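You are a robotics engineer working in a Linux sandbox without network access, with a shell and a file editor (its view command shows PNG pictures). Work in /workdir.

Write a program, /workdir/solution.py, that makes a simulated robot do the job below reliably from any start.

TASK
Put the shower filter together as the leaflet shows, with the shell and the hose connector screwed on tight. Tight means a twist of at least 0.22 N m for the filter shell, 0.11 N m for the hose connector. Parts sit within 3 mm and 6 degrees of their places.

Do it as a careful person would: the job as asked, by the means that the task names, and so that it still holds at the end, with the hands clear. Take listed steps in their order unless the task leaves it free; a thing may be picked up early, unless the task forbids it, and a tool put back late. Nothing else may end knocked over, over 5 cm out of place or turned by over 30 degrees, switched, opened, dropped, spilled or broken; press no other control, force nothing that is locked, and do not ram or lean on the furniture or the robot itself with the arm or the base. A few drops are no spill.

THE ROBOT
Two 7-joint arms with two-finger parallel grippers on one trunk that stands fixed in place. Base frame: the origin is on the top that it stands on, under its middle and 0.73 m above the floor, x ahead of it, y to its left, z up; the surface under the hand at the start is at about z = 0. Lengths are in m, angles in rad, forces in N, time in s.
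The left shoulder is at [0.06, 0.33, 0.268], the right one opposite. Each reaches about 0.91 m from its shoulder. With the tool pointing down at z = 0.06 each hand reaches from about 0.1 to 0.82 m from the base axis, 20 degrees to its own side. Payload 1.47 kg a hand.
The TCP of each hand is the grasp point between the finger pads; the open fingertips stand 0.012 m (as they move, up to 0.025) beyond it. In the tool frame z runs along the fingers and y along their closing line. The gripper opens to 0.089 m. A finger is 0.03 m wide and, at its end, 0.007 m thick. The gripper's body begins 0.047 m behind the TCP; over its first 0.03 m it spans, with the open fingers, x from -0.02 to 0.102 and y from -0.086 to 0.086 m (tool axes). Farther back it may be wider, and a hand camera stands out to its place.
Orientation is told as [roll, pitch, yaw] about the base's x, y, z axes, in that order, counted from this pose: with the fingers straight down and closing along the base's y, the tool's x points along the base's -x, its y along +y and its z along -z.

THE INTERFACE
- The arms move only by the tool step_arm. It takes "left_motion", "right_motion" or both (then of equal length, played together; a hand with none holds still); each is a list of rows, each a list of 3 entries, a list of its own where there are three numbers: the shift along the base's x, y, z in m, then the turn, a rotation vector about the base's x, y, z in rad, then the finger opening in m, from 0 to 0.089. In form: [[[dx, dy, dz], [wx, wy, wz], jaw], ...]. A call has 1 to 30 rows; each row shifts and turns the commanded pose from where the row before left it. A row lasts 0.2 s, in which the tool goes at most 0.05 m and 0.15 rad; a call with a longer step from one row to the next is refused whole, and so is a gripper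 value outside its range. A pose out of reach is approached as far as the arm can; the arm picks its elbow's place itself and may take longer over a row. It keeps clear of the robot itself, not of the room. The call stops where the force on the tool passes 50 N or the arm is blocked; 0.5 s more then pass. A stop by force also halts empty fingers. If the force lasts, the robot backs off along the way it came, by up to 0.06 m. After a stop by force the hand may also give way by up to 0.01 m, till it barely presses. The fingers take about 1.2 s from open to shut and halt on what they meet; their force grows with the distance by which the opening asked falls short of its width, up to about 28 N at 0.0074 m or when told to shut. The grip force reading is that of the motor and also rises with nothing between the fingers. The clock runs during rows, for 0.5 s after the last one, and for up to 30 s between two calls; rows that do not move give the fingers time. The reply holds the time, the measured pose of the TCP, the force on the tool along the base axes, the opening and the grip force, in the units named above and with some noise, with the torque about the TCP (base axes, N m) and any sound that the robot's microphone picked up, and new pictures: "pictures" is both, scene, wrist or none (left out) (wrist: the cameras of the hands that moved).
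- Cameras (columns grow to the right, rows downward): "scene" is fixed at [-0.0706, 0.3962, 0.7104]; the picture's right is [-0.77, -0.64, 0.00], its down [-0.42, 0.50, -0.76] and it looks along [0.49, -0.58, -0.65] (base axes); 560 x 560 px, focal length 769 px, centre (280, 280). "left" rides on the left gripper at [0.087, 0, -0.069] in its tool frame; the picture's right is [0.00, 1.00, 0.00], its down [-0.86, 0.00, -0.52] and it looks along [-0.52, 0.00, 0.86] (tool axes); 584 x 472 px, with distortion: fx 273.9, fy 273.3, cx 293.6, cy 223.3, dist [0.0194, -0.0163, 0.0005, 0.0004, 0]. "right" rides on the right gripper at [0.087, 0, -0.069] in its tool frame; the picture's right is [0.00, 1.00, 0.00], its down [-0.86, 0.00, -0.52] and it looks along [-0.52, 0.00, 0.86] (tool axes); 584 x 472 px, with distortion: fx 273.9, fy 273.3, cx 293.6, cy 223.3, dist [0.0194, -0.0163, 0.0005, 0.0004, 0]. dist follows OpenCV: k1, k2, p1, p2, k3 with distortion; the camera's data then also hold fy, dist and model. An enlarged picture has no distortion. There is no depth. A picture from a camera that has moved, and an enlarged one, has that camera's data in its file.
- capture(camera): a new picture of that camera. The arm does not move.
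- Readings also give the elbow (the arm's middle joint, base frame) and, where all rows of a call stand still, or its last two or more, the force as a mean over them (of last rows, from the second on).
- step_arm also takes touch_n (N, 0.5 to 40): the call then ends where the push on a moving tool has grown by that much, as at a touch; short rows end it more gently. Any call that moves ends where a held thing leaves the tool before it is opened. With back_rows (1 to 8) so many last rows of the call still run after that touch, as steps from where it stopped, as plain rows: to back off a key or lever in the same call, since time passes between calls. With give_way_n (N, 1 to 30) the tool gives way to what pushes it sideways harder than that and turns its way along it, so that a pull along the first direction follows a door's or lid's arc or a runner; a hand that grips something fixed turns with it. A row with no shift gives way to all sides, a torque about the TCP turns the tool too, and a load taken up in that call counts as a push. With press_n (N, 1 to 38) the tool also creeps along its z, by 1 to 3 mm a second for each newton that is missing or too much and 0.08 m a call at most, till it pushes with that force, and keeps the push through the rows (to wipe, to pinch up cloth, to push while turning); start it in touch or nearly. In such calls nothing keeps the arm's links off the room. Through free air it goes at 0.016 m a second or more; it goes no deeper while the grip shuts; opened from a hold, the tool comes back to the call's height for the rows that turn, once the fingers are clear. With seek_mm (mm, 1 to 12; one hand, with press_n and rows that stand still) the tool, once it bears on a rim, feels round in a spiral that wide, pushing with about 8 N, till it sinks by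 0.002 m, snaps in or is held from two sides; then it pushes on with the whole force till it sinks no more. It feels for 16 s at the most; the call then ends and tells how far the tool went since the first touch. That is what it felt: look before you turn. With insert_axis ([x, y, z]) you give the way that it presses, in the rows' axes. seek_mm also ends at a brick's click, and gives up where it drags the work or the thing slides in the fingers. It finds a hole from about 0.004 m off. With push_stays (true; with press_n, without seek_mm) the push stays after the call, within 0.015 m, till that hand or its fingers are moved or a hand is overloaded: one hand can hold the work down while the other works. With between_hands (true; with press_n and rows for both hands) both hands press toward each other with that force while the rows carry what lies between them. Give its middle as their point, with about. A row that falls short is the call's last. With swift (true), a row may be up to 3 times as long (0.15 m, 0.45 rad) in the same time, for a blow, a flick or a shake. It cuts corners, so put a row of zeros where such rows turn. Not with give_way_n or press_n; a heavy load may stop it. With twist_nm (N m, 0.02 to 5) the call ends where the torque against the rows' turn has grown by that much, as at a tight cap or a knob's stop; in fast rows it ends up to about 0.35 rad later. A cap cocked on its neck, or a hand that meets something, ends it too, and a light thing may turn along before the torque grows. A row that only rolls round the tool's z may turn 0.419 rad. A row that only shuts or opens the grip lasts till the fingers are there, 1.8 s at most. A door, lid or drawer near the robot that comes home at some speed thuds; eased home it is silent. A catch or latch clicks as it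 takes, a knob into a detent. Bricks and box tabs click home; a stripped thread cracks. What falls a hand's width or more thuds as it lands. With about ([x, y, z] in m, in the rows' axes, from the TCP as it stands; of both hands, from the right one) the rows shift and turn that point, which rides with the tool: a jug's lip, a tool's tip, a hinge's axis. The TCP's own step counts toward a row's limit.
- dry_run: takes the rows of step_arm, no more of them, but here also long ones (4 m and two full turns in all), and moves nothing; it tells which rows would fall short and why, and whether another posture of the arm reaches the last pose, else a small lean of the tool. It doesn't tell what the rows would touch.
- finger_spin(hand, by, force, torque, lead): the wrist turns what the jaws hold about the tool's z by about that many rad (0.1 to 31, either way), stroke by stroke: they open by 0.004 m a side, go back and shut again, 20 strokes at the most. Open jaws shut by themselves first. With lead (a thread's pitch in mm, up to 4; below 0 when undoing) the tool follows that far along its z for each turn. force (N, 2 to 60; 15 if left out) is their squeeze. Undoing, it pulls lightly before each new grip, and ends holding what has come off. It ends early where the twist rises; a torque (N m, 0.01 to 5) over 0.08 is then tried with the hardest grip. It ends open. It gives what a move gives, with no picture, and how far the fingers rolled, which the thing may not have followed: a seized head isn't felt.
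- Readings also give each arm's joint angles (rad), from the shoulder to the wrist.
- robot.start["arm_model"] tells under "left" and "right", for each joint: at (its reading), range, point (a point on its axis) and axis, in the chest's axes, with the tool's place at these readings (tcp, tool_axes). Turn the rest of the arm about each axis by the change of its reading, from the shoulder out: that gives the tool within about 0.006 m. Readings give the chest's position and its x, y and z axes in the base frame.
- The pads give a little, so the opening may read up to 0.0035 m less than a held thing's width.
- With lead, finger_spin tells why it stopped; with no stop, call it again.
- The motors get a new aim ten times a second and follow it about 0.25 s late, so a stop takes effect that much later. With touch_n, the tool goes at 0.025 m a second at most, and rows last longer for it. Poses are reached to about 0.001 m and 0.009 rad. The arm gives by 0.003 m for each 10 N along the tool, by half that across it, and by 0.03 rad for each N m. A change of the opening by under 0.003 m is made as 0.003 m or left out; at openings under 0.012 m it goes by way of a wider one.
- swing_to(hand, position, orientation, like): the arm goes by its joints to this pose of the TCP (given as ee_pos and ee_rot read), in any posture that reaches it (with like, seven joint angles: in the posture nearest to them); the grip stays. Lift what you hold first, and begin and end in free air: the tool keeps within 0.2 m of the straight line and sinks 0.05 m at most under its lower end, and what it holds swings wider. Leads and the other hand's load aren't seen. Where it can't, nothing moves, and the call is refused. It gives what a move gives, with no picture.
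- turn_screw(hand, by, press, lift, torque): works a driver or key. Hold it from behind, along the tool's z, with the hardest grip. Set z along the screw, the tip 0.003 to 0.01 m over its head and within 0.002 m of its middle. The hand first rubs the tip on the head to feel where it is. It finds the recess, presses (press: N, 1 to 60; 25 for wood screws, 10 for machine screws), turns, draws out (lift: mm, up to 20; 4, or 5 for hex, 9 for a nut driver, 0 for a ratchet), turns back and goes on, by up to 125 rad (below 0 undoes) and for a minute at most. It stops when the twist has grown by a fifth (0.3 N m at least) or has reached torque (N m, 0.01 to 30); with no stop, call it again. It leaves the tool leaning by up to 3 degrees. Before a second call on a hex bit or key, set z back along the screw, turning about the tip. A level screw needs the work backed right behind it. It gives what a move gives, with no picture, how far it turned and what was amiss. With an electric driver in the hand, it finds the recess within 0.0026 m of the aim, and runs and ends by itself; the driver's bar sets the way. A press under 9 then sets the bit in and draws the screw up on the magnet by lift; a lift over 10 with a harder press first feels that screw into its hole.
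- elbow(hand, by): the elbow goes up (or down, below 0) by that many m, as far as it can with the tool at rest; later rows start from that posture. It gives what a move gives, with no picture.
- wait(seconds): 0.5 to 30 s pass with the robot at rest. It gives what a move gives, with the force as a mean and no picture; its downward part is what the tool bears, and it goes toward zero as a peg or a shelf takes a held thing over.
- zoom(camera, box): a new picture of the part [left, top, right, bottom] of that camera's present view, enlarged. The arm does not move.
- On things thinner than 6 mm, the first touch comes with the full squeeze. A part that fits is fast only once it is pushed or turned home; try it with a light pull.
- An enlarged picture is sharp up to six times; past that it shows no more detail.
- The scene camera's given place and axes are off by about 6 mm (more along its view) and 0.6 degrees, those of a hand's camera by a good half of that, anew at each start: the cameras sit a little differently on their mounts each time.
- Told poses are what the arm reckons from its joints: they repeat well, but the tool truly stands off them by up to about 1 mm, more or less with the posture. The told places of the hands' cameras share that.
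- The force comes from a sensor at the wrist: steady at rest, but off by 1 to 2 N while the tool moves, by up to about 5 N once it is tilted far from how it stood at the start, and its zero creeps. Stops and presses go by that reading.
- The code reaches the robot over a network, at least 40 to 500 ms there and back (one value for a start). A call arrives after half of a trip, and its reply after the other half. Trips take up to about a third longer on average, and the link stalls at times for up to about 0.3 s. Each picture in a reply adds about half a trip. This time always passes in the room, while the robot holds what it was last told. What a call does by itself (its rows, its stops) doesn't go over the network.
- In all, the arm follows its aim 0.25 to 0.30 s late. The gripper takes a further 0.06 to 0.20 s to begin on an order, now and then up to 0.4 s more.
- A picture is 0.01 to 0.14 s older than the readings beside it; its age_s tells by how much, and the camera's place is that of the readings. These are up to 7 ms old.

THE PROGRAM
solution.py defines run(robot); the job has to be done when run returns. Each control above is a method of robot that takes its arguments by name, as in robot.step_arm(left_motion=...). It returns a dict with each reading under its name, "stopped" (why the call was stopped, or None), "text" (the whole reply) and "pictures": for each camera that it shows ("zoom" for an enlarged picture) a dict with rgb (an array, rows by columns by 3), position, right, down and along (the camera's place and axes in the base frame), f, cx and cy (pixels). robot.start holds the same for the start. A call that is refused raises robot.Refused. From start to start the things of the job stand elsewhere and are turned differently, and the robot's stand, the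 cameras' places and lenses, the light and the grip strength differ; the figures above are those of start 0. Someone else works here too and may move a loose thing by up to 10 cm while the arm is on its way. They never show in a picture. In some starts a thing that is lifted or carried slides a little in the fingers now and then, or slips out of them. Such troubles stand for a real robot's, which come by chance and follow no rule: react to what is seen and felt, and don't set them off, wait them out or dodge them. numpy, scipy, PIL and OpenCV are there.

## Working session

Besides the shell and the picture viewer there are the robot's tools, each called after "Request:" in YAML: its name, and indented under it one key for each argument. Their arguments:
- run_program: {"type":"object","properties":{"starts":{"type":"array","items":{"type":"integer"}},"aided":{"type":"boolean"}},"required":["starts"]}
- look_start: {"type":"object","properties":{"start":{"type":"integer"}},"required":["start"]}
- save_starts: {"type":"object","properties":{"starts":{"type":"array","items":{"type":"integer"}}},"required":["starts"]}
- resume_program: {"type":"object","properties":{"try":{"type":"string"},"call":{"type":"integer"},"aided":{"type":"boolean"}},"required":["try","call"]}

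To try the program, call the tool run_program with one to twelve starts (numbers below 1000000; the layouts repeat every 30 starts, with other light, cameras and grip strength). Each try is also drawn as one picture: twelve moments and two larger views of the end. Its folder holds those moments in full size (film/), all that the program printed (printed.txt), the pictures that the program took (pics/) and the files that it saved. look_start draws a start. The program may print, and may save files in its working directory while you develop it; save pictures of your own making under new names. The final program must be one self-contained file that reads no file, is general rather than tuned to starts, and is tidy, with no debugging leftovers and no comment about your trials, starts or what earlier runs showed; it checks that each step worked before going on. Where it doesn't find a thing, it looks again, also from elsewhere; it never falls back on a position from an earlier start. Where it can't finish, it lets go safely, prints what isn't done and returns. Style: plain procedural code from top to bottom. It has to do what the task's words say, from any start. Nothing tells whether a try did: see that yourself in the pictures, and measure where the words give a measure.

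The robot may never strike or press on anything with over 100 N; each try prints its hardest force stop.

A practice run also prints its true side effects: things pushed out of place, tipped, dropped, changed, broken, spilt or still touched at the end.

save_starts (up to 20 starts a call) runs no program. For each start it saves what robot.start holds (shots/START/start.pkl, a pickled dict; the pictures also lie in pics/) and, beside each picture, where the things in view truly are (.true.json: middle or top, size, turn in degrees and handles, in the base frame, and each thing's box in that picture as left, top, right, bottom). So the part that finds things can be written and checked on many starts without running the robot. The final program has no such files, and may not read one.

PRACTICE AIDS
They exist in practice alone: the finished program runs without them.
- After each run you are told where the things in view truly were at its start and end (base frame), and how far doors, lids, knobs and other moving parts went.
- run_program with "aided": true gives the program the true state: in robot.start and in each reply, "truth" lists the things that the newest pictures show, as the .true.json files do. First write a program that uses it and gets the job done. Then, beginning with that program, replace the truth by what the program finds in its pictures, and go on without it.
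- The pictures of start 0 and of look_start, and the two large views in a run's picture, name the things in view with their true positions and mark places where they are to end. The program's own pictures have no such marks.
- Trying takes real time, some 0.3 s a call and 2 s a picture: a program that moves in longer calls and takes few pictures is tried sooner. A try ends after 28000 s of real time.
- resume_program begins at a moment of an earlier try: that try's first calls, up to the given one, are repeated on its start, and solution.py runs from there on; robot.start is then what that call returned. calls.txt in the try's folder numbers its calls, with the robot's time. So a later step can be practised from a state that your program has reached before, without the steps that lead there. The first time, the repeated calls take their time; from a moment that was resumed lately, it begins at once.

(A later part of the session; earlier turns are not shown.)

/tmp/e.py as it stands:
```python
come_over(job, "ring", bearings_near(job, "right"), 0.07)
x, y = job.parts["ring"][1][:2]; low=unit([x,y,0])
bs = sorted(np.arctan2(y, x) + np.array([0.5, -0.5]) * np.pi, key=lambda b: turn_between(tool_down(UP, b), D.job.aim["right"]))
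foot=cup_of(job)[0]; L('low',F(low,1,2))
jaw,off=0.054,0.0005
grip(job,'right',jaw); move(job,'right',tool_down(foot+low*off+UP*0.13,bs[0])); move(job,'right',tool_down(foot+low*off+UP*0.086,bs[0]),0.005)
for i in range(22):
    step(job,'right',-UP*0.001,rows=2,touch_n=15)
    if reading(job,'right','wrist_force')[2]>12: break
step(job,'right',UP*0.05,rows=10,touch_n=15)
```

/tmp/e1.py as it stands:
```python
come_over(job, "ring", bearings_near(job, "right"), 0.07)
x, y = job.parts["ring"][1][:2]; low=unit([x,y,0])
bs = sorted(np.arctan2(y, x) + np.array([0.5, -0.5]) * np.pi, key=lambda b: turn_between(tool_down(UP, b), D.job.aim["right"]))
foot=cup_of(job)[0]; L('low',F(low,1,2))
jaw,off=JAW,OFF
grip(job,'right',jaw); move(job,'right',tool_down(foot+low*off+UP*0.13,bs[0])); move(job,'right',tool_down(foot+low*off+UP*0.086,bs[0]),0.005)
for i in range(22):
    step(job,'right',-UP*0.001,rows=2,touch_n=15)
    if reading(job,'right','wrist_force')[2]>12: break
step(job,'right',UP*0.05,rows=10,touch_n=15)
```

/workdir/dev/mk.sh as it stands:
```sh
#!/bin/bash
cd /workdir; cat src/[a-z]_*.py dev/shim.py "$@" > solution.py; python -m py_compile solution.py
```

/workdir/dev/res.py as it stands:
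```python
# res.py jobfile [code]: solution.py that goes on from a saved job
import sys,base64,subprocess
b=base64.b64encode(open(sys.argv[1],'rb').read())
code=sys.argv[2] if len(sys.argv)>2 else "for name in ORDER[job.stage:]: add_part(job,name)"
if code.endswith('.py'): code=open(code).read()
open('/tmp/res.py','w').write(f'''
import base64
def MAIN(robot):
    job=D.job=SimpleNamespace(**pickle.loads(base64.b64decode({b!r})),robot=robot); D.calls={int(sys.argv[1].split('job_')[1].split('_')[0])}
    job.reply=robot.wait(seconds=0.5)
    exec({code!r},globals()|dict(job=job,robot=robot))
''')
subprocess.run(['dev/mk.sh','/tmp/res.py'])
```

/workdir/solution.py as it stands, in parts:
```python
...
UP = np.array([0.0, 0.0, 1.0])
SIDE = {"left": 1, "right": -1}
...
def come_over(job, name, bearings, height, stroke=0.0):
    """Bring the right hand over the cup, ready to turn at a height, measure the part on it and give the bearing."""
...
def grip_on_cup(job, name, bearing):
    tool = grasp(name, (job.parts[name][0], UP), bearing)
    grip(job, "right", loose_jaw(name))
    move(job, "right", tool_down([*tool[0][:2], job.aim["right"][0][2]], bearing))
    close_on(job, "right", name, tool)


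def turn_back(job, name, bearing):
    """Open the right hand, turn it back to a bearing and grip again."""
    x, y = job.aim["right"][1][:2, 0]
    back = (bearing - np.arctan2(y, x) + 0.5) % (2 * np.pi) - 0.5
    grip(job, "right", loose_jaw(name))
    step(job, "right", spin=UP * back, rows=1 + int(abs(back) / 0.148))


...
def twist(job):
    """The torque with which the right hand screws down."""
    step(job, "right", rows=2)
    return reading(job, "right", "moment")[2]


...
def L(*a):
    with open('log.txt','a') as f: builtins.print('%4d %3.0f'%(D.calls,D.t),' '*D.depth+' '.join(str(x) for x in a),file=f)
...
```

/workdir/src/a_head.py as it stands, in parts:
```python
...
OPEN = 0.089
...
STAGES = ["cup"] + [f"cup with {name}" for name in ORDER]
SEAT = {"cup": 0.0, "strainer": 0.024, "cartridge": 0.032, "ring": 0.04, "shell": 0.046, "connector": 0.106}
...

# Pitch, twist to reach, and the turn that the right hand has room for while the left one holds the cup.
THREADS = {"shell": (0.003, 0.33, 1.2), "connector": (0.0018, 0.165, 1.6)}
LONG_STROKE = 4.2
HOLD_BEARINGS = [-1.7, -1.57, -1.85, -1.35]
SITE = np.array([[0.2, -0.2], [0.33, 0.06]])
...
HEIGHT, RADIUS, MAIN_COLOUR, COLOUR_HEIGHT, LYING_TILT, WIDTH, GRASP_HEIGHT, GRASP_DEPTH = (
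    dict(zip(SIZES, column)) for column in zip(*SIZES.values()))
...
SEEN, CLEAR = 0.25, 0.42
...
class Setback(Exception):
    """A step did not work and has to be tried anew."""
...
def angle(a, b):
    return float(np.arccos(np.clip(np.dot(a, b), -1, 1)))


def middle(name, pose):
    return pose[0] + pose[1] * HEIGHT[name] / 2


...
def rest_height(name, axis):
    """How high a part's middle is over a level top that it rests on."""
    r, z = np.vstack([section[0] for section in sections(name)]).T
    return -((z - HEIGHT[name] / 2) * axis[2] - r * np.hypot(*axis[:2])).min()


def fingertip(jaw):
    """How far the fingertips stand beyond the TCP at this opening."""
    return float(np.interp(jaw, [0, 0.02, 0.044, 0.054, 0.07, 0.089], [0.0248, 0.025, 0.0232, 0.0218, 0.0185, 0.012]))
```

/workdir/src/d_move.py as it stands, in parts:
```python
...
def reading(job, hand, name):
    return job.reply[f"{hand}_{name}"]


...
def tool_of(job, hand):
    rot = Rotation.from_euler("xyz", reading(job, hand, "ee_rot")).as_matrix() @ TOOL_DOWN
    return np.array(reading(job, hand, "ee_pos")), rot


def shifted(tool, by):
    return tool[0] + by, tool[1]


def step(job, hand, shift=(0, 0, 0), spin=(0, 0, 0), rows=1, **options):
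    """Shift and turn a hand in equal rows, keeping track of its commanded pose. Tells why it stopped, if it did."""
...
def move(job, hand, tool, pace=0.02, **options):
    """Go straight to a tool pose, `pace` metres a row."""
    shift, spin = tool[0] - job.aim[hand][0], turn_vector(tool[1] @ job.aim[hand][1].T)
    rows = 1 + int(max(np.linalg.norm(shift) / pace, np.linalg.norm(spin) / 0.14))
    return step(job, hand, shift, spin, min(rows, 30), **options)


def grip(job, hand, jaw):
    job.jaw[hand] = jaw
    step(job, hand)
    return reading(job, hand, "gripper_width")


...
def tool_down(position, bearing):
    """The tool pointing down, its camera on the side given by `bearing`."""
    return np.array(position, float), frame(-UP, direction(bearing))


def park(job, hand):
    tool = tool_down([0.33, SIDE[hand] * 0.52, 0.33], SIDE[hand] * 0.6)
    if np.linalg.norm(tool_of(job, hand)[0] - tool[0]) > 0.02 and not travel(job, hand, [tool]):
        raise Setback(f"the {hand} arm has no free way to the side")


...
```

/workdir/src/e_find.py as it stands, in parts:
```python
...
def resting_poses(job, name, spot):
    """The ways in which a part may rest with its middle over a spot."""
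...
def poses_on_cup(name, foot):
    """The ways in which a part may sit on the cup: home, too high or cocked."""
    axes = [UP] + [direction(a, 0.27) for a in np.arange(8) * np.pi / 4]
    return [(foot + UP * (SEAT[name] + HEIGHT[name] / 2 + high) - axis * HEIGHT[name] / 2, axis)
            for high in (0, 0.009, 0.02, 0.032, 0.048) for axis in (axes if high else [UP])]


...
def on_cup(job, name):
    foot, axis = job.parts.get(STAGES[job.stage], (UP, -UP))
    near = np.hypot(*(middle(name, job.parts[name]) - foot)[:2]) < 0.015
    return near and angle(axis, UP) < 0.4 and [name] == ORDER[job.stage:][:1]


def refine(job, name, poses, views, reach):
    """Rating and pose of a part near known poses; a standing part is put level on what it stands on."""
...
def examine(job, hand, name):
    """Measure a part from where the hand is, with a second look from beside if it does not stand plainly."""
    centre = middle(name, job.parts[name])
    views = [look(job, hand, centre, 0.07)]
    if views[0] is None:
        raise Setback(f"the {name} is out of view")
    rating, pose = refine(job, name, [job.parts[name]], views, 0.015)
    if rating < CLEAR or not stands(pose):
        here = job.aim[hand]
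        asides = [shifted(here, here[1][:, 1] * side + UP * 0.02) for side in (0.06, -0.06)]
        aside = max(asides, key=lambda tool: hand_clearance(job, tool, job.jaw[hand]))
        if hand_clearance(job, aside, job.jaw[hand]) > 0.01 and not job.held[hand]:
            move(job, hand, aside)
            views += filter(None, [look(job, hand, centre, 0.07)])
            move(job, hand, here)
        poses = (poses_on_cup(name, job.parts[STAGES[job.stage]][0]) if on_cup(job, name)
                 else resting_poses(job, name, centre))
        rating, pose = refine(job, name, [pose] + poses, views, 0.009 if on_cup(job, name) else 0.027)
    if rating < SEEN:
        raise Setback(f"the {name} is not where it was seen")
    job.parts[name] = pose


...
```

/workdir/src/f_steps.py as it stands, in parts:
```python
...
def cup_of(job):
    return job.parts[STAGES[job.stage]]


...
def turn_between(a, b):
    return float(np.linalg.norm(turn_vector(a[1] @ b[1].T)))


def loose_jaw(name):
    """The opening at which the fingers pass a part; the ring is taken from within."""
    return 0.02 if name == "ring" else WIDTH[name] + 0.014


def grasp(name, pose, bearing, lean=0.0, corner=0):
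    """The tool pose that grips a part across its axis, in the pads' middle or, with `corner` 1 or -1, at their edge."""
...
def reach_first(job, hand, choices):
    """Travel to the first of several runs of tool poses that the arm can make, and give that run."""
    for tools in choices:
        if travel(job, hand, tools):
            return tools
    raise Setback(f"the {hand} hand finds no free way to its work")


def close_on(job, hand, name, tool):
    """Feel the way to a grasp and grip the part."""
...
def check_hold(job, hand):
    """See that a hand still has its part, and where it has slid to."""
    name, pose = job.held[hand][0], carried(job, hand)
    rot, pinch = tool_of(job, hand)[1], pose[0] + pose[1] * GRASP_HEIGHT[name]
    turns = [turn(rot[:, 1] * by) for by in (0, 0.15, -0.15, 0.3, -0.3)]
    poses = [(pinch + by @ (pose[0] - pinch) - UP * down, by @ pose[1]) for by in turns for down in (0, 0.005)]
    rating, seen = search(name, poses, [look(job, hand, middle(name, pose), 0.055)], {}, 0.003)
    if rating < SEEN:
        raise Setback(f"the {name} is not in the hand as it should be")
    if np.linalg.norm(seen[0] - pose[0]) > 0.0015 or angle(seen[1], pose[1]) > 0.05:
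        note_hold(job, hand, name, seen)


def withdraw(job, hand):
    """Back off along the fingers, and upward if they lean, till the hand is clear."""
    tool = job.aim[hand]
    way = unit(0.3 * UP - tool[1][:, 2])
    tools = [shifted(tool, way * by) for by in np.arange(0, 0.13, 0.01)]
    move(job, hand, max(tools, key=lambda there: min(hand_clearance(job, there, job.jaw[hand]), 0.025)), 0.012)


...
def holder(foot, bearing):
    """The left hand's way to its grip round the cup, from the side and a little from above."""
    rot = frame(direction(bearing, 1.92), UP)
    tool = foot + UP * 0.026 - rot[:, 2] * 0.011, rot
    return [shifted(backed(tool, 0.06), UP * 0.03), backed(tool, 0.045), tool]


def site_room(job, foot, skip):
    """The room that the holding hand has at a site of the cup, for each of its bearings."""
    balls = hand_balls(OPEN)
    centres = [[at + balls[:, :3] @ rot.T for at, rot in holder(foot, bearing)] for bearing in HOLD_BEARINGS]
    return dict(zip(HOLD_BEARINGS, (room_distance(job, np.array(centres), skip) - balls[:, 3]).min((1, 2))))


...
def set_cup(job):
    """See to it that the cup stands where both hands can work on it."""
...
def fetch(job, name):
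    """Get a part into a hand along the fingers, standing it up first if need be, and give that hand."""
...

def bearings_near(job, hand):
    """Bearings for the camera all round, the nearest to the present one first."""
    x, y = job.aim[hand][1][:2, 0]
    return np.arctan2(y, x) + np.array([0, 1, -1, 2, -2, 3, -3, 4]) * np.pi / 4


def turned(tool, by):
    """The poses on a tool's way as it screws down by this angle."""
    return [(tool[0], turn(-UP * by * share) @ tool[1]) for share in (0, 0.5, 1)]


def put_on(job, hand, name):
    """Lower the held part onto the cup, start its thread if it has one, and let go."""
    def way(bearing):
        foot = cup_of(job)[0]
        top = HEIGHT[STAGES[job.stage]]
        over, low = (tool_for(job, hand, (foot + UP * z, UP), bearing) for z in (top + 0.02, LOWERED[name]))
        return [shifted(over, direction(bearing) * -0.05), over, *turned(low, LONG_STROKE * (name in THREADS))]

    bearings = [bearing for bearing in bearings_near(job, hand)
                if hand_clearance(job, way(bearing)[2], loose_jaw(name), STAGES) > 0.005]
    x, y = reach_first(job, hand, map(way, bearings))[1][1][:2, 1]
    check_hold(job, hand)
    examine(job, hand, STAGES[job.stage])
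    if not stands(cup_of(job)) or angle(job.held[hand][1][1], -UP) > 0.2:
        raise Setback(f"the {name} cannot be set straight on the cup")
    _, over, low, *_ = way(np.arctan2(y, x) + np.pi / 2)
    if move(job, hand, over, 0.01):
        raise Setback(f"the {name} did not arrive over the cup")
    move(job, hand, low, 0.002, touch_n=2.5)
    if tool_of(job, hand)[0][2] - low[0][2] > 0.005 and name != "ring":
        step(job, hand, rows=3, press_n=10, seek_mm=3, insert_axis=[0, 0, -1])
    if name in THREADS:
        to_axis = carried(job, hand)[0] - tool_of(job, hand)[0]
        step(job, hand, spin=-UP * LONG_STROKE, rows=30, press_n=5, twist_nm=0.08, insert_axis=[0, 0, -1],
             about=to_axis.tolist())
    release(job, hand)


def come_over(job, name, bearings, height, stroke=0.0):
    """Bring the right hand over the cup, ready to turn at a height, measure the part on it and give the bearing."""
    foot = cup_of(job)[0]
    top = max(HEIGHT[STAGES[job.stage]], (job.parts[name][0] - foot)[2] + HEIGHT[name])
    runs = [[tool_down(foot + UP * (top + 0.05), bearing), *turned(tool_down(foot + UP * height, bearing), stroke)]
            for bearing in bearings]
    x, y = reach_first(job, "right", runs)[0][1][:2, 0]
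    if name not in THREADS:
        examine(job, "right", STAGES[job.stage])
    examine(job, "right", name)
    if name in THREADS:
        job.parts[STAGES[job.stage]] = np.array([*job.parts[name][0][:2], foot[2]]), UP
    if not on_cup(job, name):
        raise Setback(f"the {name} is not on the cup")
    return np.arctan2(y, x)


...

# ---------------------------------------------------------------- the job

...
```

Request:
resume_program:
  try: "019_start1"
  call: 129
  aided: true

```text
start 1: the program ran to its end; ended at 265 s after 33 calls; force stops 0; side effects: none; picture: runs/020_start1/film.png
truly, at the start (base frame, m): filter cup middle [0.286, -0.003, 0.038], turned 12.0 degrees; strainer middle [0.137, 0.036, 0.035], turned -12.0 degrees; pleated cartridge middle [0.322, 0.176, 0.039], turned -94.0 degrees; sealing ring middle [0.203, -0.106, 0.02], turned -94.0 degrees; filter shell middle [0.362, -0.111, 0.045], turned 50.0 degrees; hose connector middle [0.357, 0.102, 0.028], turned 127.0 degrees; shower filter leaflet middle [0.551, 0.086, 0.133], turned -91.0 degrees; teal work board middle [0.267, 0.015, 0.009], turned -94.0 degrees; face cloth middle [0.412, 0.543, 0.018], its own corners [[0.47, 0.545, 0.003], [0.446, 0.441, 0.018], [0.392, 0.421, 0.029], [0.469, 0.659, 0.003]], 29% lying open
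truly, at the end (base frame, m): filter cup middle [0.287, -0.002, 0.038], turned 12.0 degrees; strainer middle [0.287, -0.003, 0.059], turned -12.0 degrees; pleated cartridge middle [0.287, -0.003, 0.071], turned -93.0 degrees; sealing ring middle [0.287, -0.002, 0.053], turned -94.0 degrees; filter shell middle [0.362, -0.111, 0.045], turned 50.0 degrees; hose connector middle [0.357, 0.102, 0.028], turned 127.0 degrees; teal work board middle [0.267, 0.015, 0.009], turned -94.0 degrees; shower filter leaflet middle [0.551, 0.086, 0.133], turned -91.0 degrees; face cloth middle [0.412, 0.543, 0.018], its own corners [[0.47, 0.545, 0.003], [0.446, 0.441, 0.018], [0.392, 0.421, 0.029], [0.469, 0.659, 0.003]], 29% lying open
```

```bash
cd /workdir && dev/lg 020_start1 | sed 's/.step_ r touch=15//'
```

```text
 130 224 .wait r [285.3 -2.5 159.4] [-0.01 0.05 2.62] F[-0.2 -0.2 -0.1] M[0.02 -0.03 -0.01] w19.6 g0
 132 226 SEE cup with cartridge 0.46 1 [287.1 -2.9 10.0] tilt 0.0 err[0.1 -0.9 -0.0] t0
 133 226 SEE ring 0.03 1 [298.1 -15.0 101.1] tilt 3.5 err[12.3 -12.0 41.1] t15
 136 230 SEE ring 0.71 2 [286.5 -2.7 59.2] tilt 17.1 err[-0.2 -0.2 -0.9] t15
 136 230 low [-0.79 -0.61 0.00]
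 140 238  [286.7 -4.0 95.3] [2.23] F[-0.2 -0.1 0.1] M[0.02 -0.03 0.01] w53.6 g0 ring[286 -3 63] y-93 t15 cup[287 -2 38] y12 t0
 141 239  [286.7 -3.8 94.4] [2.23] F[0.0 0.2 0.6] M[0.03 -0.05 0.00] w54.0 g0 ring[286 -3 63] y-93 t15 cup[287 -2 38] y12 t0
 142 240  [286.9 -3.7 94.0] [2.23] F[-0.1 0.0 1.8] M[0.04 -0.07 0.00] w54.0 g0 ring[286 -3 62] y-93 t15 cup[287 -2 38] y12 t0
 143 242  [287.5 -3.8 93.0] [2.23] F[1.0 0.7 1.1] M[0.04 -0.08 0.00] w54.0 g1 ring[286 -3 64] y-94 t9 cup[287 -2 38] y12 t0
 144 243  [287.2 -3.6 92.5] [2.23] F[1.0 1.0 2.5] M[0.09 -0.12 0.01] w54.5 g1 ring[286 -3 65] y-93 t6 cup[287 -2 38] y12 t0
 145 244  [287.4 -3.3 91.8] [-0.01 0.00 2.23] F[0.5 0.7 4.5] M[0.10 -0.15 0.01] w54.5 g1 ring[286 -3 67] y-94 t1 cup[287 -2 38] y12 t0
 146 245  [287.6 -3.1 91.4] [-0.01 0.00 2.23] F[0.6 0.4 5.8] M[0.15 -0.16 0.01] w54.5 g1 ring[286 -3 67] y-94 t1 cup[287 -2 38] y12 t0
 147 246  [287.4 -3.0 91.3] [-0.01 0.00 2.23] F[1.6 -0.6 6.5] M[0.14 -0.18 -0.02] w54.5 g2 ring[286 -3 67] y-94 t1 cup[287 -2 38] y12 t0
 148 247  [287.1 -3.9 86.7] [2.23] F[-0.3 0.0 -0.1] M[-0.01 -0.05 0.01] w53.6 g0 ring[287 -2 53] y-95 t0 cup[287 -2 38] y12 t0
 149 248  [287.4 -3.6 86.2] [2.23] F[-0.2 0.0 0.0] M[0.01 -0.04 0.01] w53.6 g0 ring[287 -2 53] y-95 t0 cup[287 -2 38] y12 t0
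 150 250  [287.4 -3.5 85.1] [2.23] F[-0.2 -0.2 0.1] M[0.03 -0.03 0.00] w53.6 g0 ring[287 -2 53] y-95 t0 cup[287 -2 38] y12 t0
 151 251  [287.2 -3.7 84.0] [2.23] F[-0.1 -0.2 0.1] M[0.02 -0.02 0.00] w53.6 g0 ring[287 -2 53] y-95 t0 cup[287 -2 38] y12 t0
 152 252  [287.1 -3.6 82.8] [2.23] F[-0.1 -0.2 0.1] M[0.04 -0.01 0.00] w53.6 g0 ring[287 -2 53] y-95 t0 cup[287 -2 38] y12 t0
 153 253  [287.4 -3.7 82.0] [2.23] F[-0.2 -0.3 0.1] M[0.05 -0.03 0.01] w53.6 g0 ring[287 -2 53] y-95 t0 cup[287 -2 38] y12 t0
 154 254  [287.3 -3.7 80.8] [2.23] F[-0.2 -0.1 -0.1] M[0.01 -0.04 0.01] w53.6 g0 ring[287 -2 53] y-95 t0 cup[287 -2 38] y12 t0
 155 255  [287.3 -3.8 79.8] [2.23] F[-0.4 -0.2 -0.1] M[0.02 -0.07 0.00] w53.6 g0 ring[287 -2 53] y-95 t0 cup[287 -2 38] y12 t0
 156 256  [287.5 -3.8 78.5] [2.23] F[-0.2 -0.1 0.0] M[0.02 -0.03 0.01] w53.6 g0 ring[287 -2 53] y-95 t0 cup[287 -2 38] y12 t0
 157 258  [287.6 -3.7 78.0] [2.23] F[0.0 -0.3 0.9] M[0.07 -0.01 0.01] w54.0 g0 ring[287 -2 53] y-94 t0 cup[287 -2 38] y12 t0
 158 259  [287.4 -3.5 77.9] [2.23] F[-0.4 -0.7 2.7] M[0.06 -0.04 0.01] w54.0 g0 ring[287 -2 53] y-95 t0 cup[287 -2 38] y12 t0
 159 260  [287.4 -3.4 77.8] [2.23] F[0.5 -2.4 4.7] M[0.01 -0.05 0.02] w54.0 g1 ring[287 -2 53] y-95 t0 cup[287 -2 38] y12 t0
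 160 261  [287.4 -3.4 77.7] [2.23] F[-0.6 -0.9 6.4] M[0.01 0.03 0.00] w54.5 g1 ring[287 -2 53] y-95 t0 cup[287 -2 38] y12 t0
 161 262  [287.5 -3.3 77.6] [2.23] F[-1.1 -1.4 8.3] M[-0.01 0.04 0.01] w54.5 g2 ring[287 -2 53] y-94 t0 cup[287 -2 38] y12 t0
 162 265  [286.7 -3.4 123.8] [2.23] F[-0.3 -0.2 -0.1] M[0.04 -0.05 0.00] w53.6 g0 ring[287 -2 53] y-94 t0 cup[287 -2 38] y12 t0
 162 265 END cpu 2
```

```bash
cd /workdir && sed 's/JAW/0.050/;s/OFF/0.0/' /tmp/e1.py > /tmp/e.py; python dev/res.py runs/019_start1/job_129_seat_ring.pkl /tmp/e.py
```

```text
(no output)
```

Request:
resume_program:
  try: "019_start1"
  call: 129
  aided: true

```text
start 1: the program ran to its end; ended at 258 s after 26 calls; force stops 0; side effects: none; picture: runs/021_start1/film.png
truly, at the start (base frame, m): filter cup middle [0.286, -0.003, 0.038], turned 12.0 degrees; strainer middle [0.137, 0.036, 0.035], turned -12.0 degrees; pleated cartridge middle [0.322, 0.176, 0.039], turned -94.0 degrees; sealing ring middle [0.203, -0.106, 0.02], turned -94.0 degrees; filter shell middle [0.362, -0.111, 0.045], turned 50.0 degrees; hose connector middle [0.357, 0.102, 0.028], turned 127.0 degrees; shower filter leaflet middle [0.551, 0.086, 0.133], turned -91.0 degrees; teal work board middle [0.267, 0.015, 0.009], turned -94.0 degrees; face cloth middle [0.412, 0.543, 0.018], its own corners [[0.47, 0.545, 0.003], [0.446, 0.441, 0.018], [0.392, 0.421, 0.029], [0.469, 0.659, 0.003]], 29% lying open
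truly, at the end (base frame, m): filter cup middle [0.287, -0.003, 0.038], turned 12.0 degrees; strainer middle [0.287, -0.003, 0.059], turned -12.0 degrees; pleated cartridge middle [0.287, -0.004, 0.071], turned -94.0 degrees; sealing ring middle [0.287, -0.002, 0.053], turned -95.0 degrees; filter shell middle [0.362, -0.111, 0.045], turned 50.0 degrees; hose connector middle [0.357, 0.102, 0.028], turned 128.0 degrees; teal work board middle [0.267, 0.015, 0.009], turned -94.0 degrees; shower filter leaflet middle [0.551, 0.086, 0.133], turned -91.0 degrees; face cloth middle [0.412, 0.543, 0.018], its own corners [[0.47, 0.545, 0.003], [0.446, 0.441, 0.018], [0.392, 0.421, 0.029], [0.469, 0.659, 0.003]], 29% lying open
```

```bash
cd /workdir && dev/lg 021_start1 140 | sed 's/.step_ r touch=15//'
```

```text
 140 240  [287.0 -2.2 95.0] [2.21] F[0.6 0.4 1.1] M[0.03 -0.06 0.01] w50.0 g1 ring[286 -3 64] y-94 t11 cup[287 -2 38] y12 t0
 141 241  [286.6 -2.7 94.6] [2.21] F[0.3 1.1 1.9] M[0.06 -0.10 0.03] w50.0 g1 ring[286 -3 62] y-93 t13 cup[287 -2 38] y12 t0
 142 242  [286.8 -3.1 93.2] [2.21] F[-0.1 -0.1 2.5] M[0.05 -0.07 0.00] w50.0 g0 ring[286 -2 62] y-94 t12 cup[287 -2 38] y12 t0
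 143 243  [286.8 -3.0 92.1] [2.21] F[0.1 -0.1 1.9] M[0.07 -0.07 0.01] w50.0 g0 ring[287 -2 61] y-94 t11 cup[287 -2 38] y12 t0
 144 244  [286.9 -3.1 91.0] [2.21] F[0.2 -0.1 0.9] M[0.06 -0.05 0.01] w50.0 g0 ring[287 -2 60] y-95 t10 cup[287 -2 38] y12 t0
 145 245  [286.6 -3.3 89.5] [2.21] F[-0.3 -0.2 0.3] M[0.02 -0.04 0.01] w49.6 g0 ring[287 -2 59] y-95 t9 cup[287 -2 38] y12 t0
 146 246  [286.8 -3.0 89.0] [2.21] F[0.0 0.3 0.9] M[0.02 -0.04 0.01] w50.0 g0 ring[287 -2 59] y-95 t9 cup[287 -2 38] y12 t0
 147 248  [287.0 -3.0 88.0] [2.21] F[0.1 0.5 1.3] M[0.00 -0.07 0.00] w50.0 g0 ring[287 -2 53] y-95 t0 cup[287 -2 38] y12 t0
 148 249  [287.0 -2.9 88.0] [2.21] F[-0.4 0.0 2.7] M[0.01 -0.10 0.00] w50.0 g0 ring[287 -2 53] y-95 t0 cup[287 -2 38] y12 t0
 149 250  [287.2 -2.7 87.5] [2.21] F[-0.2 -0.4 3.9] M[-0.01 -0.03 0.00] w50.4 g2 ring[287 -2 53] y-95 t0 cup[287 -2 38] y12 t0
 150 251  [287.4 -2.7 87.2] [2.21] F[-1.0 -1.4 6.8] M[-0.12 0.10 0.02] w50.8 g2 ring[287 -2 53] y-95 t0 cup[287 -2 38] y12 t0
 151 252  [287.4 -2.7 87.0] [2.21] F[-0.9 -1.0 8.4] M[-0.13 0.12 0.01] w50.8 g2 ring[287 -2 53] y-95 t0 cup[287 -2 38] y12 t0
 152 253  [287.4 -2.6 87.0] [2.21] F[-0.8 -0.9 8.5] M[-0.13 0.13 0.00] w50.8 g3 ring[287 -2 53] y-95 t0 cup[287 -2 38] y12 t0
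 153 255  [287.5 -2.5 87.0] [2.22] F[-1.9 -2.5 11.3] M[-0.09 0.06 0.02] w50.8 g25 ring[288 -2 53] y-95 t0 cup[287 -2 38] y12 t0
 154 256  [287.5 -2.4 87.0] [0.00 -0.01 2.22] F[-2.1 -3.1 13.2] M[-0.09 0.09 0.02] w50.4 g25 ring[288 -2 53] y-95 t0 cup[287 -2 38] y12 t0
 155 258  [286.6 -3.4 101.3] [0.00 -0.01 2.22] F[-0.1 -0.3 -0.1] M[0.05 -0.01 0.00] w49.6 g0 ring[287 -2 53] y-95 t0 cup[287 -3 38] y12 t0 row 5: the held thing left the tool
 155 258 END cpu 2
```

```bash
cd /workdir && python - <<'E'
p='src/d_move.py'; s=open(p).read()
s=s.replace('''    return step(job, hand, shift, spin, min(rows, 30), **options)
''','''    stopped = step(job, hand, shift, spin, min(rows, 30), **options)
    if stopped and "left the tool" in job.reply["text"] and not job.held[hand]:
        return move(job, hand, tool, pace, **options)
    return stopped
''')
open(p,'w').write(s)
E
cat > /tmp/e.py <<'E'
job.jaw['left']=0; job.aim={h:tool_of(job,h) for h in SIDE}
name='shell'; stroke=0.4
bearing = come_over(job, name, -1.7+np.array([0.2,0.4,0,0.6,-0.2]), 0.11, stroke)
grip_on_cup(job, name, bearing)
for k in range(12):
    for i in range(4):
        step(job,'right',-UP*0.00005,-UP*0.1,rows=2,twist_nm=0.3)
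        if reading(job,'right','moment')[2]>0.3: break
    if twist(job)>0.3: break
    turn_back(job,name,bearing); grip(job,'right',0)
L(job.reply['text'])
E
python dev/res.py runs/019_start1/job_223_tighten.pkl /tmp/e.py; sed -i 's/D.calls=223/D.calls=229/' solution.py
```

```text
(no output)
```

Request:
resume_program:
  try: "019_start1"
  call: 229
  aided: true

```text
start 1: the program ran to its end; ended at 566 s after 85 calls; force stops 0; side effects: filter cup is still touched; filter seal is still touched; filter shell is still touched; picture: runs/022_start1/film.png
truly, at the start (base frame, m): filter cup middle [0.286, -0.003, 0.038], turned 12.0 degrees; strainer middle [0.137, 0.036, 0.035], turned -12.0 degrees; pleated cartridge middle [0.322, 0.176, 0.039], turned -94.0 degrees; sealing ring middle [0.203, -0.106, 0.02], turned -94.0 degrees; filter shell middle [0.362, -0.111, 0.045], turned 50.0 degrees; hose connector middle [0.357, 0.102, 0.028], turned 127.0 degrees; shower filter leaflet middle [0.551, 0.086, 0.133], turned -91.0 degrees; teal work board middle [0.267, 0.015, 0.009], turned -94.0 degrees; face cloth middle [0.412, 0.543, 0.018], its own corners [[0.47, 0.545, 0.003], [0.446, 0.441, 0.018], [0.392, 0.421, 0.029], [0.469, 0.659, 0.003]], 29% lying open
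truly, at the end (base frame, m): filter cup middle [0.283, -0.004, 0.038], turned -67.0 degrees; pleated cartridge middle [0.282, -0.004, 0.071], turned -173.0 degrees; sealing ring middle [0.283, -0.004, 0.053], turned -178.0 degrees; filter shell middle [0.283, -0.004, 0.091], turned -135.0 degrees; hose connector middle [0.357, 0.102, 0.028], turned 127.0 degrees; teal work board middle [0.267, 0.015, 0.009], turned -94.0 degrees; shower filter leaflet middle [0.551, 0.086, 0.133], turned -91.0 degrees
```

```bash
cd /workdir && W=300 dev/lg 022_start1 | sed 's/.step_ r//'; tail -22 runs/022_start1/log.txt | grep -i "right_m\|right_w"
```

```text
 230 449 .wait r [329.6 -519.7 329.6] [2.54] F[-0.1 -0.1 0.0] M[0.01 -0.02 0.00] w72.4 g0
 232 454 SEE shell 0.68 1 [283.6 -4.2 57.3] tilt 0.2 err[0.6 -0.4 -0.2] t0
 235 458 SEE shell 0.68 2 [283.6 -4.4 57.4] tilt 0.3 err[0.6 -0.6 -0.1] t0
 238 464  touch=4 [284.1 -4.3 101.6] [1.64] F[0.0 -0.2 0.0] M[0.03 0.00 0.01] w72.4 g0 shel[283 -4 92] y77 t0 cup[283 -4 38] y-67 t0
 239 467  [283.6 -4.4 101.8] [1.64] F[-0.8 -0.5 0.1] M[0.09 -0.09 -0.02] w59.2 g26 shel[284 -4 92] y77 t0 cup[284 -4 38] y-67 t0
 240 468  twist=0.3 [283.5 -4.6 101.6] [1.54] F[0.2 0.1 0.0] M[0.13 -0.07 -0.03] w59.2 g25 shel[283 -4 92] y72 t0 cup[283 -4 38] y-67 t0
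 241 469  twist=0.3 [283.5 -4.6 101.6] [1.45] F[-0.3 -1.6 1.3] M[-0.07 0.02 0.04] w59.2 g25 shel[283 -4 92] y66 t0 cup[283 -4 38] y-67 t0
 242 470  twist=0.3 [283.4 -4.5 101.5] [1.34] F[0.2 0.7 0.1] M[0.07 0.05 0.04] w59.2 g26 shel[283 -4 92] y60 t0 cup[283 -4 38] y-67 t0
 243 471  twist=0.3 [283.4 -4.6 101.5] [1.25] F[0.1 1.0 0.1] M[0.00 0.05 0.03] w59.2 g25 shel[283 -4 92] y55 t0 cup[283 -4 38] y-67 t0
 244 472  [283.4 -4.5 101.5] [1.25] F[0.1 0.9 0.1] M[0.11 -0.02 -0.02] w59.2 g25 shel[283 -4 92] y55 t0 cup[283 -4 38] y-67 t0
 247 477  [283.6 -4.8 101.4] [1.64] F[-0.9 -1.7 2.2] M[-0.08 -0.02 0.01] w59.2 g25 shel[283 -4 92] y55 t0 cup[283 -4 38] y-67 t0
 248 478  twist=0.3 [283.6 -4.8 101.3] [1.54] F[-0.2 -0.3 0.4] M[-0.08 0.10 0.04] w59.2 g25 shel[284 -4 92] y49 t0 cup[283 -4 38] y-67 t0
 249 479  twist=0.3 [283.5 -4.8 101.3] [1.45] F[-0.3 0.0 0.0] M[0.08 -0.10 -0.03] w59.2 g26 shel[283 -4 92] y44 t0 cup[283 -4 38] y-67 t0
 250 480  twist=0.3 [283.4 -4.7 101.2] [1.34] F[0.4 -0.3 -0.1] M[-0.06 0.06 0.04] w59.2 g25 shel[283 -4 92] y38 t0 cup[283 -4 38] y-67 t0
 251 482  twist=0.3 [283.3 -4.7 101.2] [1.24] F[-0.2 -0.2 0.0] M[0.12 -0.06 -0.02] w59.2 g25 shel[283 -4 92] y32 t0 cup[283 -4 38] y-67 t0
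 252 483  [283.3 -4.7 101.2] [1.24] F[0.4 1.0 -0.1] M[0.01 0.04 0.01] w59.2 g25 shel[283 -4 92] y32 t0 cup[283 -4 38] y-67 t0
 255 488  [283.7 -4.8 102.1] [1.65] F[0.6 1.0 -0.1] M[0.04 0.04 0.03] w59.2 g25 shel[283 -4 92] y32 t0 cup[283 -4 38] y-67 t0
 256 489  twist=0.3 [283.6 -4.8 102.1] [1.54] F[-0.3 -1.2 1.3] M[-0.13 0.01 0.04] w59.2 g25 shel[283 -4 92] y27 t0 cup[283 -4 38] y-67 t0
 257 490  twist=0.3 [283.6 -4.8 102.0] [1.44] F[-0.5 -0.3 -0.1] M[0.14 -0.08 -0.02] w59.2 g25 shel[283 -4 92] y21 t0 cup[283 -4 38] y-67 t0
 258 491  twist=0.3 [283.5 -4.8 102.0] [1.34] F[-0.5 0.1 -0.1] M[0.10 -0.07 -0.03] w59.2 g25 shel[283 -4 92] y15 t0 cup[283 -4 38] y-67 t0
 259 492  twist=0.3 [283.4 -4.8 102.0] [1.24] F[-0.6 -1.4 1.3] M[-0.04 -0.02 0.04] w59.2 g25 shel[283 -4 92] y9 t0 cup[283 -4 38] y-67 t0
 260 493  [283.4 -4.8 101.9] [1.24] F[-0.3 -0.7 0.6] M[-0.08 0.03 0.05] w59.2 g26 shel[283 -4 92] y9 t0 cup[283 -4 38] y-66 t0
 263 498  [283.7 -4.9 101.9] [1.65] F[0.4 1.2 0.0] M[0.10 -0.04 0.00] w59.2 g26 shel[283 -4 92] y9 t0 cup[283 -4 38] y-66 t0
 264 500  twist=0.3 [283.6 -4.9 101.8] [1.55] F[0.4 0.2 -0.1] M[0.13 -0.05 0.00] w59.2 g25 shel[283 -4 92] y4 t0 cup[283 -4 38] y-67 t0
 265 501  twist=0.3 [283.6 -4.6 101.8] [1.45] F[-1.6 -3.1 1.7] M[-0.04 -0.07 0.01] w59.2 g25 shel[284 -4 92] y-2 t0 cup[283 -4 38] y-66 t0
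 266 502  twist=0.3 [283.6 -4.5 101.7] [1.35] F[0.1 -0.4 -0.2] M[-0.07 0.03 0.04] w59.2 g25 shel[284 -4 92] y-8 t0 cup[284 -4 38] y-66 t0
 267 503  twist=0.3 [283.5 -4.6 101.7] [1.24] F[0.1 0.8 -0.1] M[0.05 0.03 0.03] w59.2 g26 shel[284 -4 91] y-14 t0 cup[284 -4 38] y-66 t0
 268 504  [283.5 -4.7 101.7] [1.24] F[0.3 0.5 -0.2] M[-0.03 0.08 0.04] w59.2 g25 shel[284 -4 91] y-14 t0 cup[284 -4 38] y-66 t0
 271 509  [283.7 -4.9 101.8] [1.65] F[-0.3 -0.2 -0.1] M[0.12 -0.08 -0.03] w59.2 g25 shel[284 -4 91] y-14 t0 cup[284 -4 38] y-66 t0
 272 510  twist=0.3 [283.6 -5.0 101.7] [1.55] F[-1.1 -1.3 1.3] M[0.02 -0.04 0.01] w59.2 g25 shel[284 -4 91] y-19 t0 cup[284 -4 38] y-66 t0
 273 511  twist=0.3 [283.7 -4.7 101.7] [0.00 0.01 1.45] F[-1.7 -2.5 1.3] M[-0.10 -0.04 0.02] w59.2 g25 shel[284 -4 91] y-25 t0 cup[284 -4 38] y-66 t0
 274 512  twist=0.3 [283.5 -4.8 101.7] [1.35] F[-0.5 -0.4 0.0] M[0.07 -0.10 -0.03] w59.2 g26 shel[284 -4 91] y-31 t0 cup[284 -4 38] y-66 t0
 275 514  twist=0.3 [283.2 -4.9 101.6] [1.25] F[0.1 -0.2 0.0] M[-0.10 0.04 0.05] w59.2 g26 shel[284 -4 91] y-37 t0 cup[284 -4 38] y-66 t0
 276 515  [283.2 -4.9 101.6] [1.25] F[-1.0 -1.3 0.5] M[0.07 -0.04 0.02] w59.2 g25 shel[284 -4 91] y-37 t0 cup[284 -4 38] y-66 t0
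 279 519  [283.6 -4.3 101.5] [1.65] F[0.1 -0.3 0.2] M[-0.12 0.04 0.04] w59.2 g25 shel[284 -4 91] y-36 t0 cup[284 -4 38] y-66 t0
 280 520  twist=0.3 [283.5 -4.3 101.4] [1.54] F[0.6 0.6 -0.1] M[-0.02 0.04 0.05] w59.2 g25 shel[284 -4 91] y-42 t0 cup[284 -4 38] y-66 t0
 281 522  twist=0.3 [283.5 -4.3 101.4] [1.45] F[0.4 0.4 -0.1] M[-0.12 0.09 0.05] w59.2 g25 shel[283 -4 91] y-48 t0 cup[283 -4 38] y-66 t0
 282 523  twist=0.3 [283.4 -4.4 101.4] [1.34] F[-0.2 0.6 0.1] M[0.10 -0.08 -0.02] w59.2 g25 shel[283 -4 91] y-54 t0 cup[283 -4 38] y-66 t0
 283 524  twist=0.3 [283.3 -4.5 101.4] [1.25] F[0.3 0.8 -0.1] M[0.05 -0.11 0.05] w59.2 g25 shel[283 -4 91] y-59 t0 cup[283 -4 38] y-66 t0
 284 526  [283.3 -4.5 101.4] [1.25] F[0.3 0.4 0.1] M[-0.08 0.12 0.06] w59.2 g25 shel[283 -4 91] y-59 t0 cup[283 -4 38] y-66 t0
 287 531  [283.4 -3.9 101.7] [1.65] F[-0.6 -0.8 0.5] M[0.12 -0.06 -0.02] w59.2 g25 shel[283 -4 91] y-59 t0 cup[283 -4 38] y-66 t0
 288 532  twist=0.3 [283.4 -3.9 101.7] [1.55] F[-0.1 -0.2 -0.2] M[0.12 -0.09 -0.02] w59.2 g25 shel[283 -4 91] y-65 t0 cup[283 -4 38] y-66 t0
 289 534  twist=0.3 [283.4 -3.9 101.6] [1.45] F[0.7 0.1 0.3] M[-0.12 0.08 0.05] w59.2 g25 shel[283 -4 91] y-71 t0 cup[283 -4 38] y-66 t0
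 290 535  twist=0.3 [283.5 -3.9 101.6] [1.34] F[-0.3 -0.3 0.1] M[0.07 -0.07 0.00] w59.2 g25 shel[283 -4 91] y-77 t0 cup[283 -4 38] y-66 t0
 291 536  twist=0.3 [283.5 -3.9 101.5] [1.25] F[0.2 0.8 0.1] M[0.09 -0.05 -0.01] w59.2 g26 shel[283 -4 91] y-82 t0 cup[283 -4 38] y-66 t0
 292 537  [283.5 -3.9 101.5] [1.25] F[0.2 0.3 0.0] M[0.08 -0.06 -0.02] w59.2 g25 shel[283 -4 91] y-82 t0 cup[283 -4 38] y-66 t0
 295 542  [283.6 -4.0 101.6] [1.65] F[-0.6 -1.5 2.0] M[-0.12 0.07 0.03] w59.2 g26 shel[284 -4 91] y-82 t0 cup[284 -4 38] y-66 t0
 296 543  twist=0.3 [283.6 -4.1 101.5] [1.55] F[-0.4 -1.1 1.2] M[-0.10 0.08 0.05] w59.2 g26 shel[284 -4 91] y-88 t0 cup[284 -4 38] y-66 t0
 297 544  twist=0.3 [283.5 -4.1 101.5] [1.45] F[-0.4 -0.9 1.2] M[-0.13 0.07 0.05] w59.2 g25 shel[283 -4 91] y-93 t0 cup[284 -4 38] y-66 t0
 298 545  twist=0.3 [283.5 -4.1 101.4] [1.35] F[-0.1 -0.9 0.9] M[-0.12 0.07 0.06] w59.2 g25 shel[283 -4 91] y-99 t0 cup[283 -4 38] y-66 t0
 299 546  twist=0.3 [283.5 -4.1 101.4] [1.25] F[0.1 0.0 -0.1] M[0.05 -0.06 -0.02] w59.2 g24 shel[283 -4 91] y-105 t0 cup[283 -4 38] y-66 t0
 300 547  [283.5 -4.1 101.4] [1.25] F[0.7 0.6 -0.1] M[-0.11 0.07 0.03] w59.2 g26 shel[283 -4 91] y-105 t0 cup[283 -4 38] y-66 t0
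 303 552  [283.5 -4.0 101.3] [1.65] F[0.3 -0.4 0.9] M[-0.15 0.12 0.05] w59.2 g25 shel[283 -4 91] y-105 t0 cup[283 -4 38] y-66 t0
 304 553  twist=0.3 [283.4 -4.0 101.3] [1.55] F[0.3 0.0 0.4] M[-0.16 0.10 0.05] w59.2 g25 shel[283 -4 91] y-111 t0 cup[283 -4 38] y-66 t0
 305 554  twist=0.3 [283.5 -4.0 101.2] [1.45] F[-0.6 -0.9 0.9] M[0.01 -0.02 0.01] w59.2 g26 shel[283 -4 91] y-116 t0 cup[283 -4 38] y-66 t0
 306 555  twist=0.3 [283.3 -4.2 101.2] [1.35] F[-0.4 -0.6 0.5] M[0.03 -0.07 0.05] w59.2 g25 shel[283 -4 91] y-122 t0 cup[283 -4 38] y-66 t0
 307 557  twist=0.3 [283.4 -4.2 101.1] [1.25] F[0.7 0.8 -0.1] M[-0.08 0.07 0.06] w59.2 g25 shel[283 -4 91] y-128 t0 cup[283 -4 38] y-66 t0
 308 558  [283.4 -4.2 101.1] [1.25] F[-0.1 -0.2 0.1] M[0.07 -0.06 -0.01] w59.2 g25 shel[283 -4 91] y-128 t0 cup[283 -4 38] y-66 t0
 311 562  [283.6 -4.3 101.3] [1.65] F[0.7 1.3 -0.1] M[-0.02 0.06 0.05] w59.2 g26 shel[283 -4 91] y-128 t0 cup[283 -4 38] y-66 t0
 312 564  twist=0.3 [283.5 -4.3 101.2] [1.55] F[0.0 -0.2 -0.1] M[-0.07 -0.16 0.10] w59.2 g25 shel[283 -4 91] y-133 t0 cup[283 -4 38] y-67 t0
 313 565  twist=0.3 [283.0 -4.2 101.2] [1.46] F[0.0 -0.5 0.3] M[-0.04 -0.03 0.42] w59.2 g26 shel[283 -4 91] y-135 t0 cup[283 -4 38] y-67 t0
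 314 566  [283.0 -4.2 101.2] [1.46] F[0.1 -0.5 0.4] M[-0.04 -0.01 0.44] w59.2 g25 shel[283 -4 91] y-135 t0 cup[283 -4 38] y-67 t0
 314 566 t: 566.0
 314 566 END cpu 3
right_wrist_force: [0.1, -0.5, 0.4]
right_mean force: [0.05, -0.47, 0.25]
right_moment: [-0.04, -0.01, 0.44]
```

```bash
cd /workdir && python - <<'E'
p='src/f_steps.py'; s=open(p).read()
a=s.index('def come_over('); b=s.index('# ---------------------------------------------------------------- the job')
s=s[:a]+'''def come_over(job, name, bearings, stroke=0.0):
    """Bring the right hand over the part on the cup, with room to turn by `stroke`, and give its bearing."""
    foot = cup_of(job)[0]
    top = max(HEIGHT[STAGES[job.stage]], (job.parts[name][0] - foot)[2] + HEIGHT[name])
    reach_first(job, "right", [[tool_down(foot + UP * (top + 0.05), bearing),
                                *turned(tool_down(foot + UP * (top - 0.02), bearing), stroke)] for bearing in bearings])
    return bearing_of(job.aim["right"])


def above_seat(job, name):
    """Look at the part on the cup, and tell how far its highest side is above its place."""
    if name not in THREADS:
        examine(job, "right", STAGES[job.stage])
    examine(job, "right", name)
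    foot, axis = job.parts[name]
    if not on_cup(job, name):
        raise Setback(f"the {name} is not on the cup")
    if name in THREADS:
        job.parts[STAGES[job.stage]] = np.array([*foot[:2], cup_of(job)[0][2]]), UP
    return (foot - cup_of(job)[0])[2] + RADIUS[name] * np.hypot(*axis[:2]) - SEAT[name]


def press_on(job, name, jaw, force, level):
    """Press on the part on the cup with the fingertips, and tell how far over a level of the cup they end."""
    foot, bearing = cup_of(job)[0], bearing_of(job.aim["right"])
    top = middle(name, job.parts[name])[2] + rest_height(name, -job.parts[name][1]) - foot[2]
    near, deep = (tool_down(foot + UP * (z + fingertip(jaw)), bearing) for z in (max(top, 0.056) + 0.005, level - 0.004))
    move(job, "right", tool_down([*foot[:2], max(job.aim["right"][0][2], near[0][2])], bearing))
    grip(job, "right", jaw)
    if not move(job, "right", near, 0.005, touch_n=3):
        move(job, "right", deep, 0.001, touch_n=4)
    step(job, "right", rows=10, press_n=force)
    return tool_of(job, "right")[0][2] - fingertip(jaw) - foot[2] - level


def press_home(job, name):
    """Push the strainer or the cartridge down onto its seat."""
    come_over(job, name, bearings_near(job, "right"))
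    above_seat(job, name)
    for force in (12, 24, 38):
        if press_on(job, name, 0.02 * (name == "cartridge"), force, SEAT[name] + HEIGHT[name]) < 0.0015:
            return
    raise Setback(f"the {name} does not go down onto its seat")


def seat_ring(job):
    """Push the ring over the cup's rim, one finger on its high side, and down the neck onto the shoulder."""
    come_over(job, "ring", bearings_near(job, "right"))
    for force in (6, 9, 12, 15):
        if above_seat(job, "ring") < 0.0025:
            return
        x, y = job.parts["ring"][1][:2]
        across = np.arctan2(y, x) + np.array([0.5, -0.5]) * np.pi
        come_over(job, "ring", sorted(across, key=lambda bearing: -np.cos(bearing - bearing_of(job.aim["right"]))))
        if press_on(job, "ring", 0.05, force, HEIGHT["cup"]) < 0.003:
            press_on(job, "ring", 0.055, 4, SEAT["ring"] + HEIGHT["ring"])
        withdraw(job, "right")
    raise Setback("the ring does not go down onto the shoulder")


def grip_on_cup(job, name):
    tool = grasp(name, (job.parts[name][0], UP), bearing_of(job.aim["right"]))
    grip(job, "right", loose_jaw(name))
    move(job, "right", shifted(tool, UP * (job.aim["right"][0] - tool[0])))
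    close_on(job, "right", name, tool)


def turn_back(job, name, bearing):
    """Open the right hand, turn it back to a bearing and grip again."""
    back = (bearing - bearing_of(job.aim["right"]) + 0.5) % (2 * np.pi) - 0.5
    grip(job, "right", loose_jaw(name))
    step(job, "right", spin=UP * back, rows=1 + int(abs(back) / 0.148))
    close_on(job, "right", name, grasp(name, job.parts[name], bearing))


def run_down(job, name):
    """Turn a part down its thread in long strokes till it sinks no more; the cup's own friction holds against that."""
    bearing = come_over(job, name, bearings_near(job, "right"), LONG_STROKE)
    above_seat(job, name)
    grip_on_cup(job, name)
    for _ in range(12):
        before = tool_of(job, "right")[0]
        step(job, "right", spin=-UP * LONG_STROKE, rows=30, press_n=4, twist_nm=0.09)
        sunk = (before - tool_of(job, "right")[0])[2]
        job.parts[name] = job.parts[name][0] - UP * sunk, UP
        if sunk < 0.0004:
            break
        turn_back(job, name, bearing)
    grip(job, "right", loose_jaw(name))
    withdraw(job, "right")
    if above_seat(job, name) > 0.0025:
        raise Setback(f"the {name} does not run down its thread")


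def hold_cup(job, name):
    foot = cup_of(job)[0]
    rooms = site_room(job, foot, STAGES + [name])
    bearings = sorted(rooms, key=lambda bearing: -min(rooms[bearing], 0.012))
    park(job, "right")
    grip(job, "left", OPEN)
    _, near, hold = reach_first(job, "left", [holder(foot, bearing) for bearing in bearings if rooms[bearing] > 0])
    if move(job, "left", near, 0.005, touch_n=4):
        raise Setback("the left hand met something on its way to the cup")
    close_on(job, "left", "cup", hold)


def tighten(job, name):
    """With the cup in the left hand, turn the part on in small steps till the twist stays at what is wanted."""
    away = bearing_of(job.aim["left"])
    bearing = come_over(job, name, away + SHORT_STROKE * np.array([0.5, 1, 0, 1.5, -0.5]), SHORT_STROKE)
    above_seat(job, name)
    zero = reading(job, "right", "moment")[2]
    grip_on_cup(job, name)
    twists = [0.0]
    while min(twists[-3:]) < TWIST[name]:
        if len(twists) > 80:
            raise Setback(f"the {name} does not get tight")
        if turn_between(tool_down(UP, bearing), job.aim["right"]) > SHORT_STROKE - 0.04:
            turn_back(job, name, bearing)
        missing = TWIST[name] - max(twists[-1], 0)
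        step(job, "right", spin=-UP * (missing > 0) * (0.005 + missing / STIFFNESS))
        twists.append(reading(job, "right", "moment")[2] - zero)
    grip(job, "right", loose_jaw(name))


def add_part(job, name):
    """Fit the next part; it may already be on the cup from an earlier attempt."""
    if not on_cup(job, name):
        set_cup(job)
        put_on(job, fetch(job, name), name)
    park(job, "left")
    if name in THREADS:
        run_down(job, name)
        hold_cup(job, name)
        tighten(job, name)
    elif name == "ring":
        seat_ring(job)
    else:
        press_home(job, name)
    del job.parts[name]
    job.parts[STAGES[job.stage + 1]] = job.parts.pop(STAGES[job.stage])
    job.stage += 1
    withdraw(job, "right")
    if name in THREADS:
        park(job, "right")
        grip(job, "left", OPEN)
        withdraw(job, "left")


'''+s[b:]
s=s.replace('''def bearings_near(job, hand):
    """Bearings for the camera all round, the nearest to the present one first."""
    x, y = job.aim[hand][1][:2, 0]
    return np.arctan2(y, x) + np.array''','''def bearing_of(tool):
    """The side on which a tool that points downward has its camera, or the way in which a lying one points."""
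    return np.arctan2(tool[1][1, 1], tool[1][0, 1]) + np.pi / 2


def bearings_near(job, hand):
    """Bearings all round, the nearest to the hand's present one first."""
    return bearing_of(job.aim[hand]) + np.array''')
s=s.replace('''    x, y = reach_first(job, hand, map(way, bearings))[1][1][:2, 1]
''','''    reach_first(job, hand, map(way, bearings))
''').replace("way(np.arctan2(y, x) + np.pi / 2)","way(bearing_of(job.aim[hand]))")
s=s.replace('''    if np.linalg.norm(seen[0] - pose[0]) > 0.0015 or angle(seen[1], pose[1]) > 0.05:''','''    slid = np.linalg.norm(seen[0] - pose[0]) + 0.02 * angle(seen[1], pose[1])
    if slid > (0.006 if name == "ring" else 0.002):''')
s=s.replace("THREADS","TWIST")
open(p,'w').write(s)
p='src/a_head.py'; s=open(p).read()
a=s.index('# Pitch, twist'); b=s.index('HOLD_BEARINGS')
s=s[:a]+'''TWIST = {"shell": 0.31, "connector": 0.16}
STIFFNESS = 5.0
LONG_STROKE, SHORT_STROKE = 4.2, 0.4
'''+s[b:]
open(p,'w').write(s)
p='src/e_find.py'; s=open(p).read()
s=s.replace('''    rating, pose = refine(job, name, [job.parts[name]], views, 0.015)
    if rating < CLEAR''','''    fitted = on_cup(job, name)
    poses = poses_on_cup(name, cup_of(job)[0]) if fitted else resting_poses(job, name, centre)
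    rating, pose = refine(job, name, [poses[0], job.parts[name]], views, 0.015)
    if rating < CLEAR''')
s=s.replace('''        poses = (poses_on_cup(name, job.parts[STAGES[job.stage]][0]) if on_cup(job, name)
                 else resting_poses(job, name, centre))
        rating, pose = refine(job, name, [pose] + poses, views, 0.009 if on_cup(job, name) else 0.027)''','''        rating, pose = refine(job, name, [pose] + poses, views, 0.009 if fitted else 0.027)''')
open(p,'w').write(s)
E
dev/mk.sh
```

```text
(no output)
```

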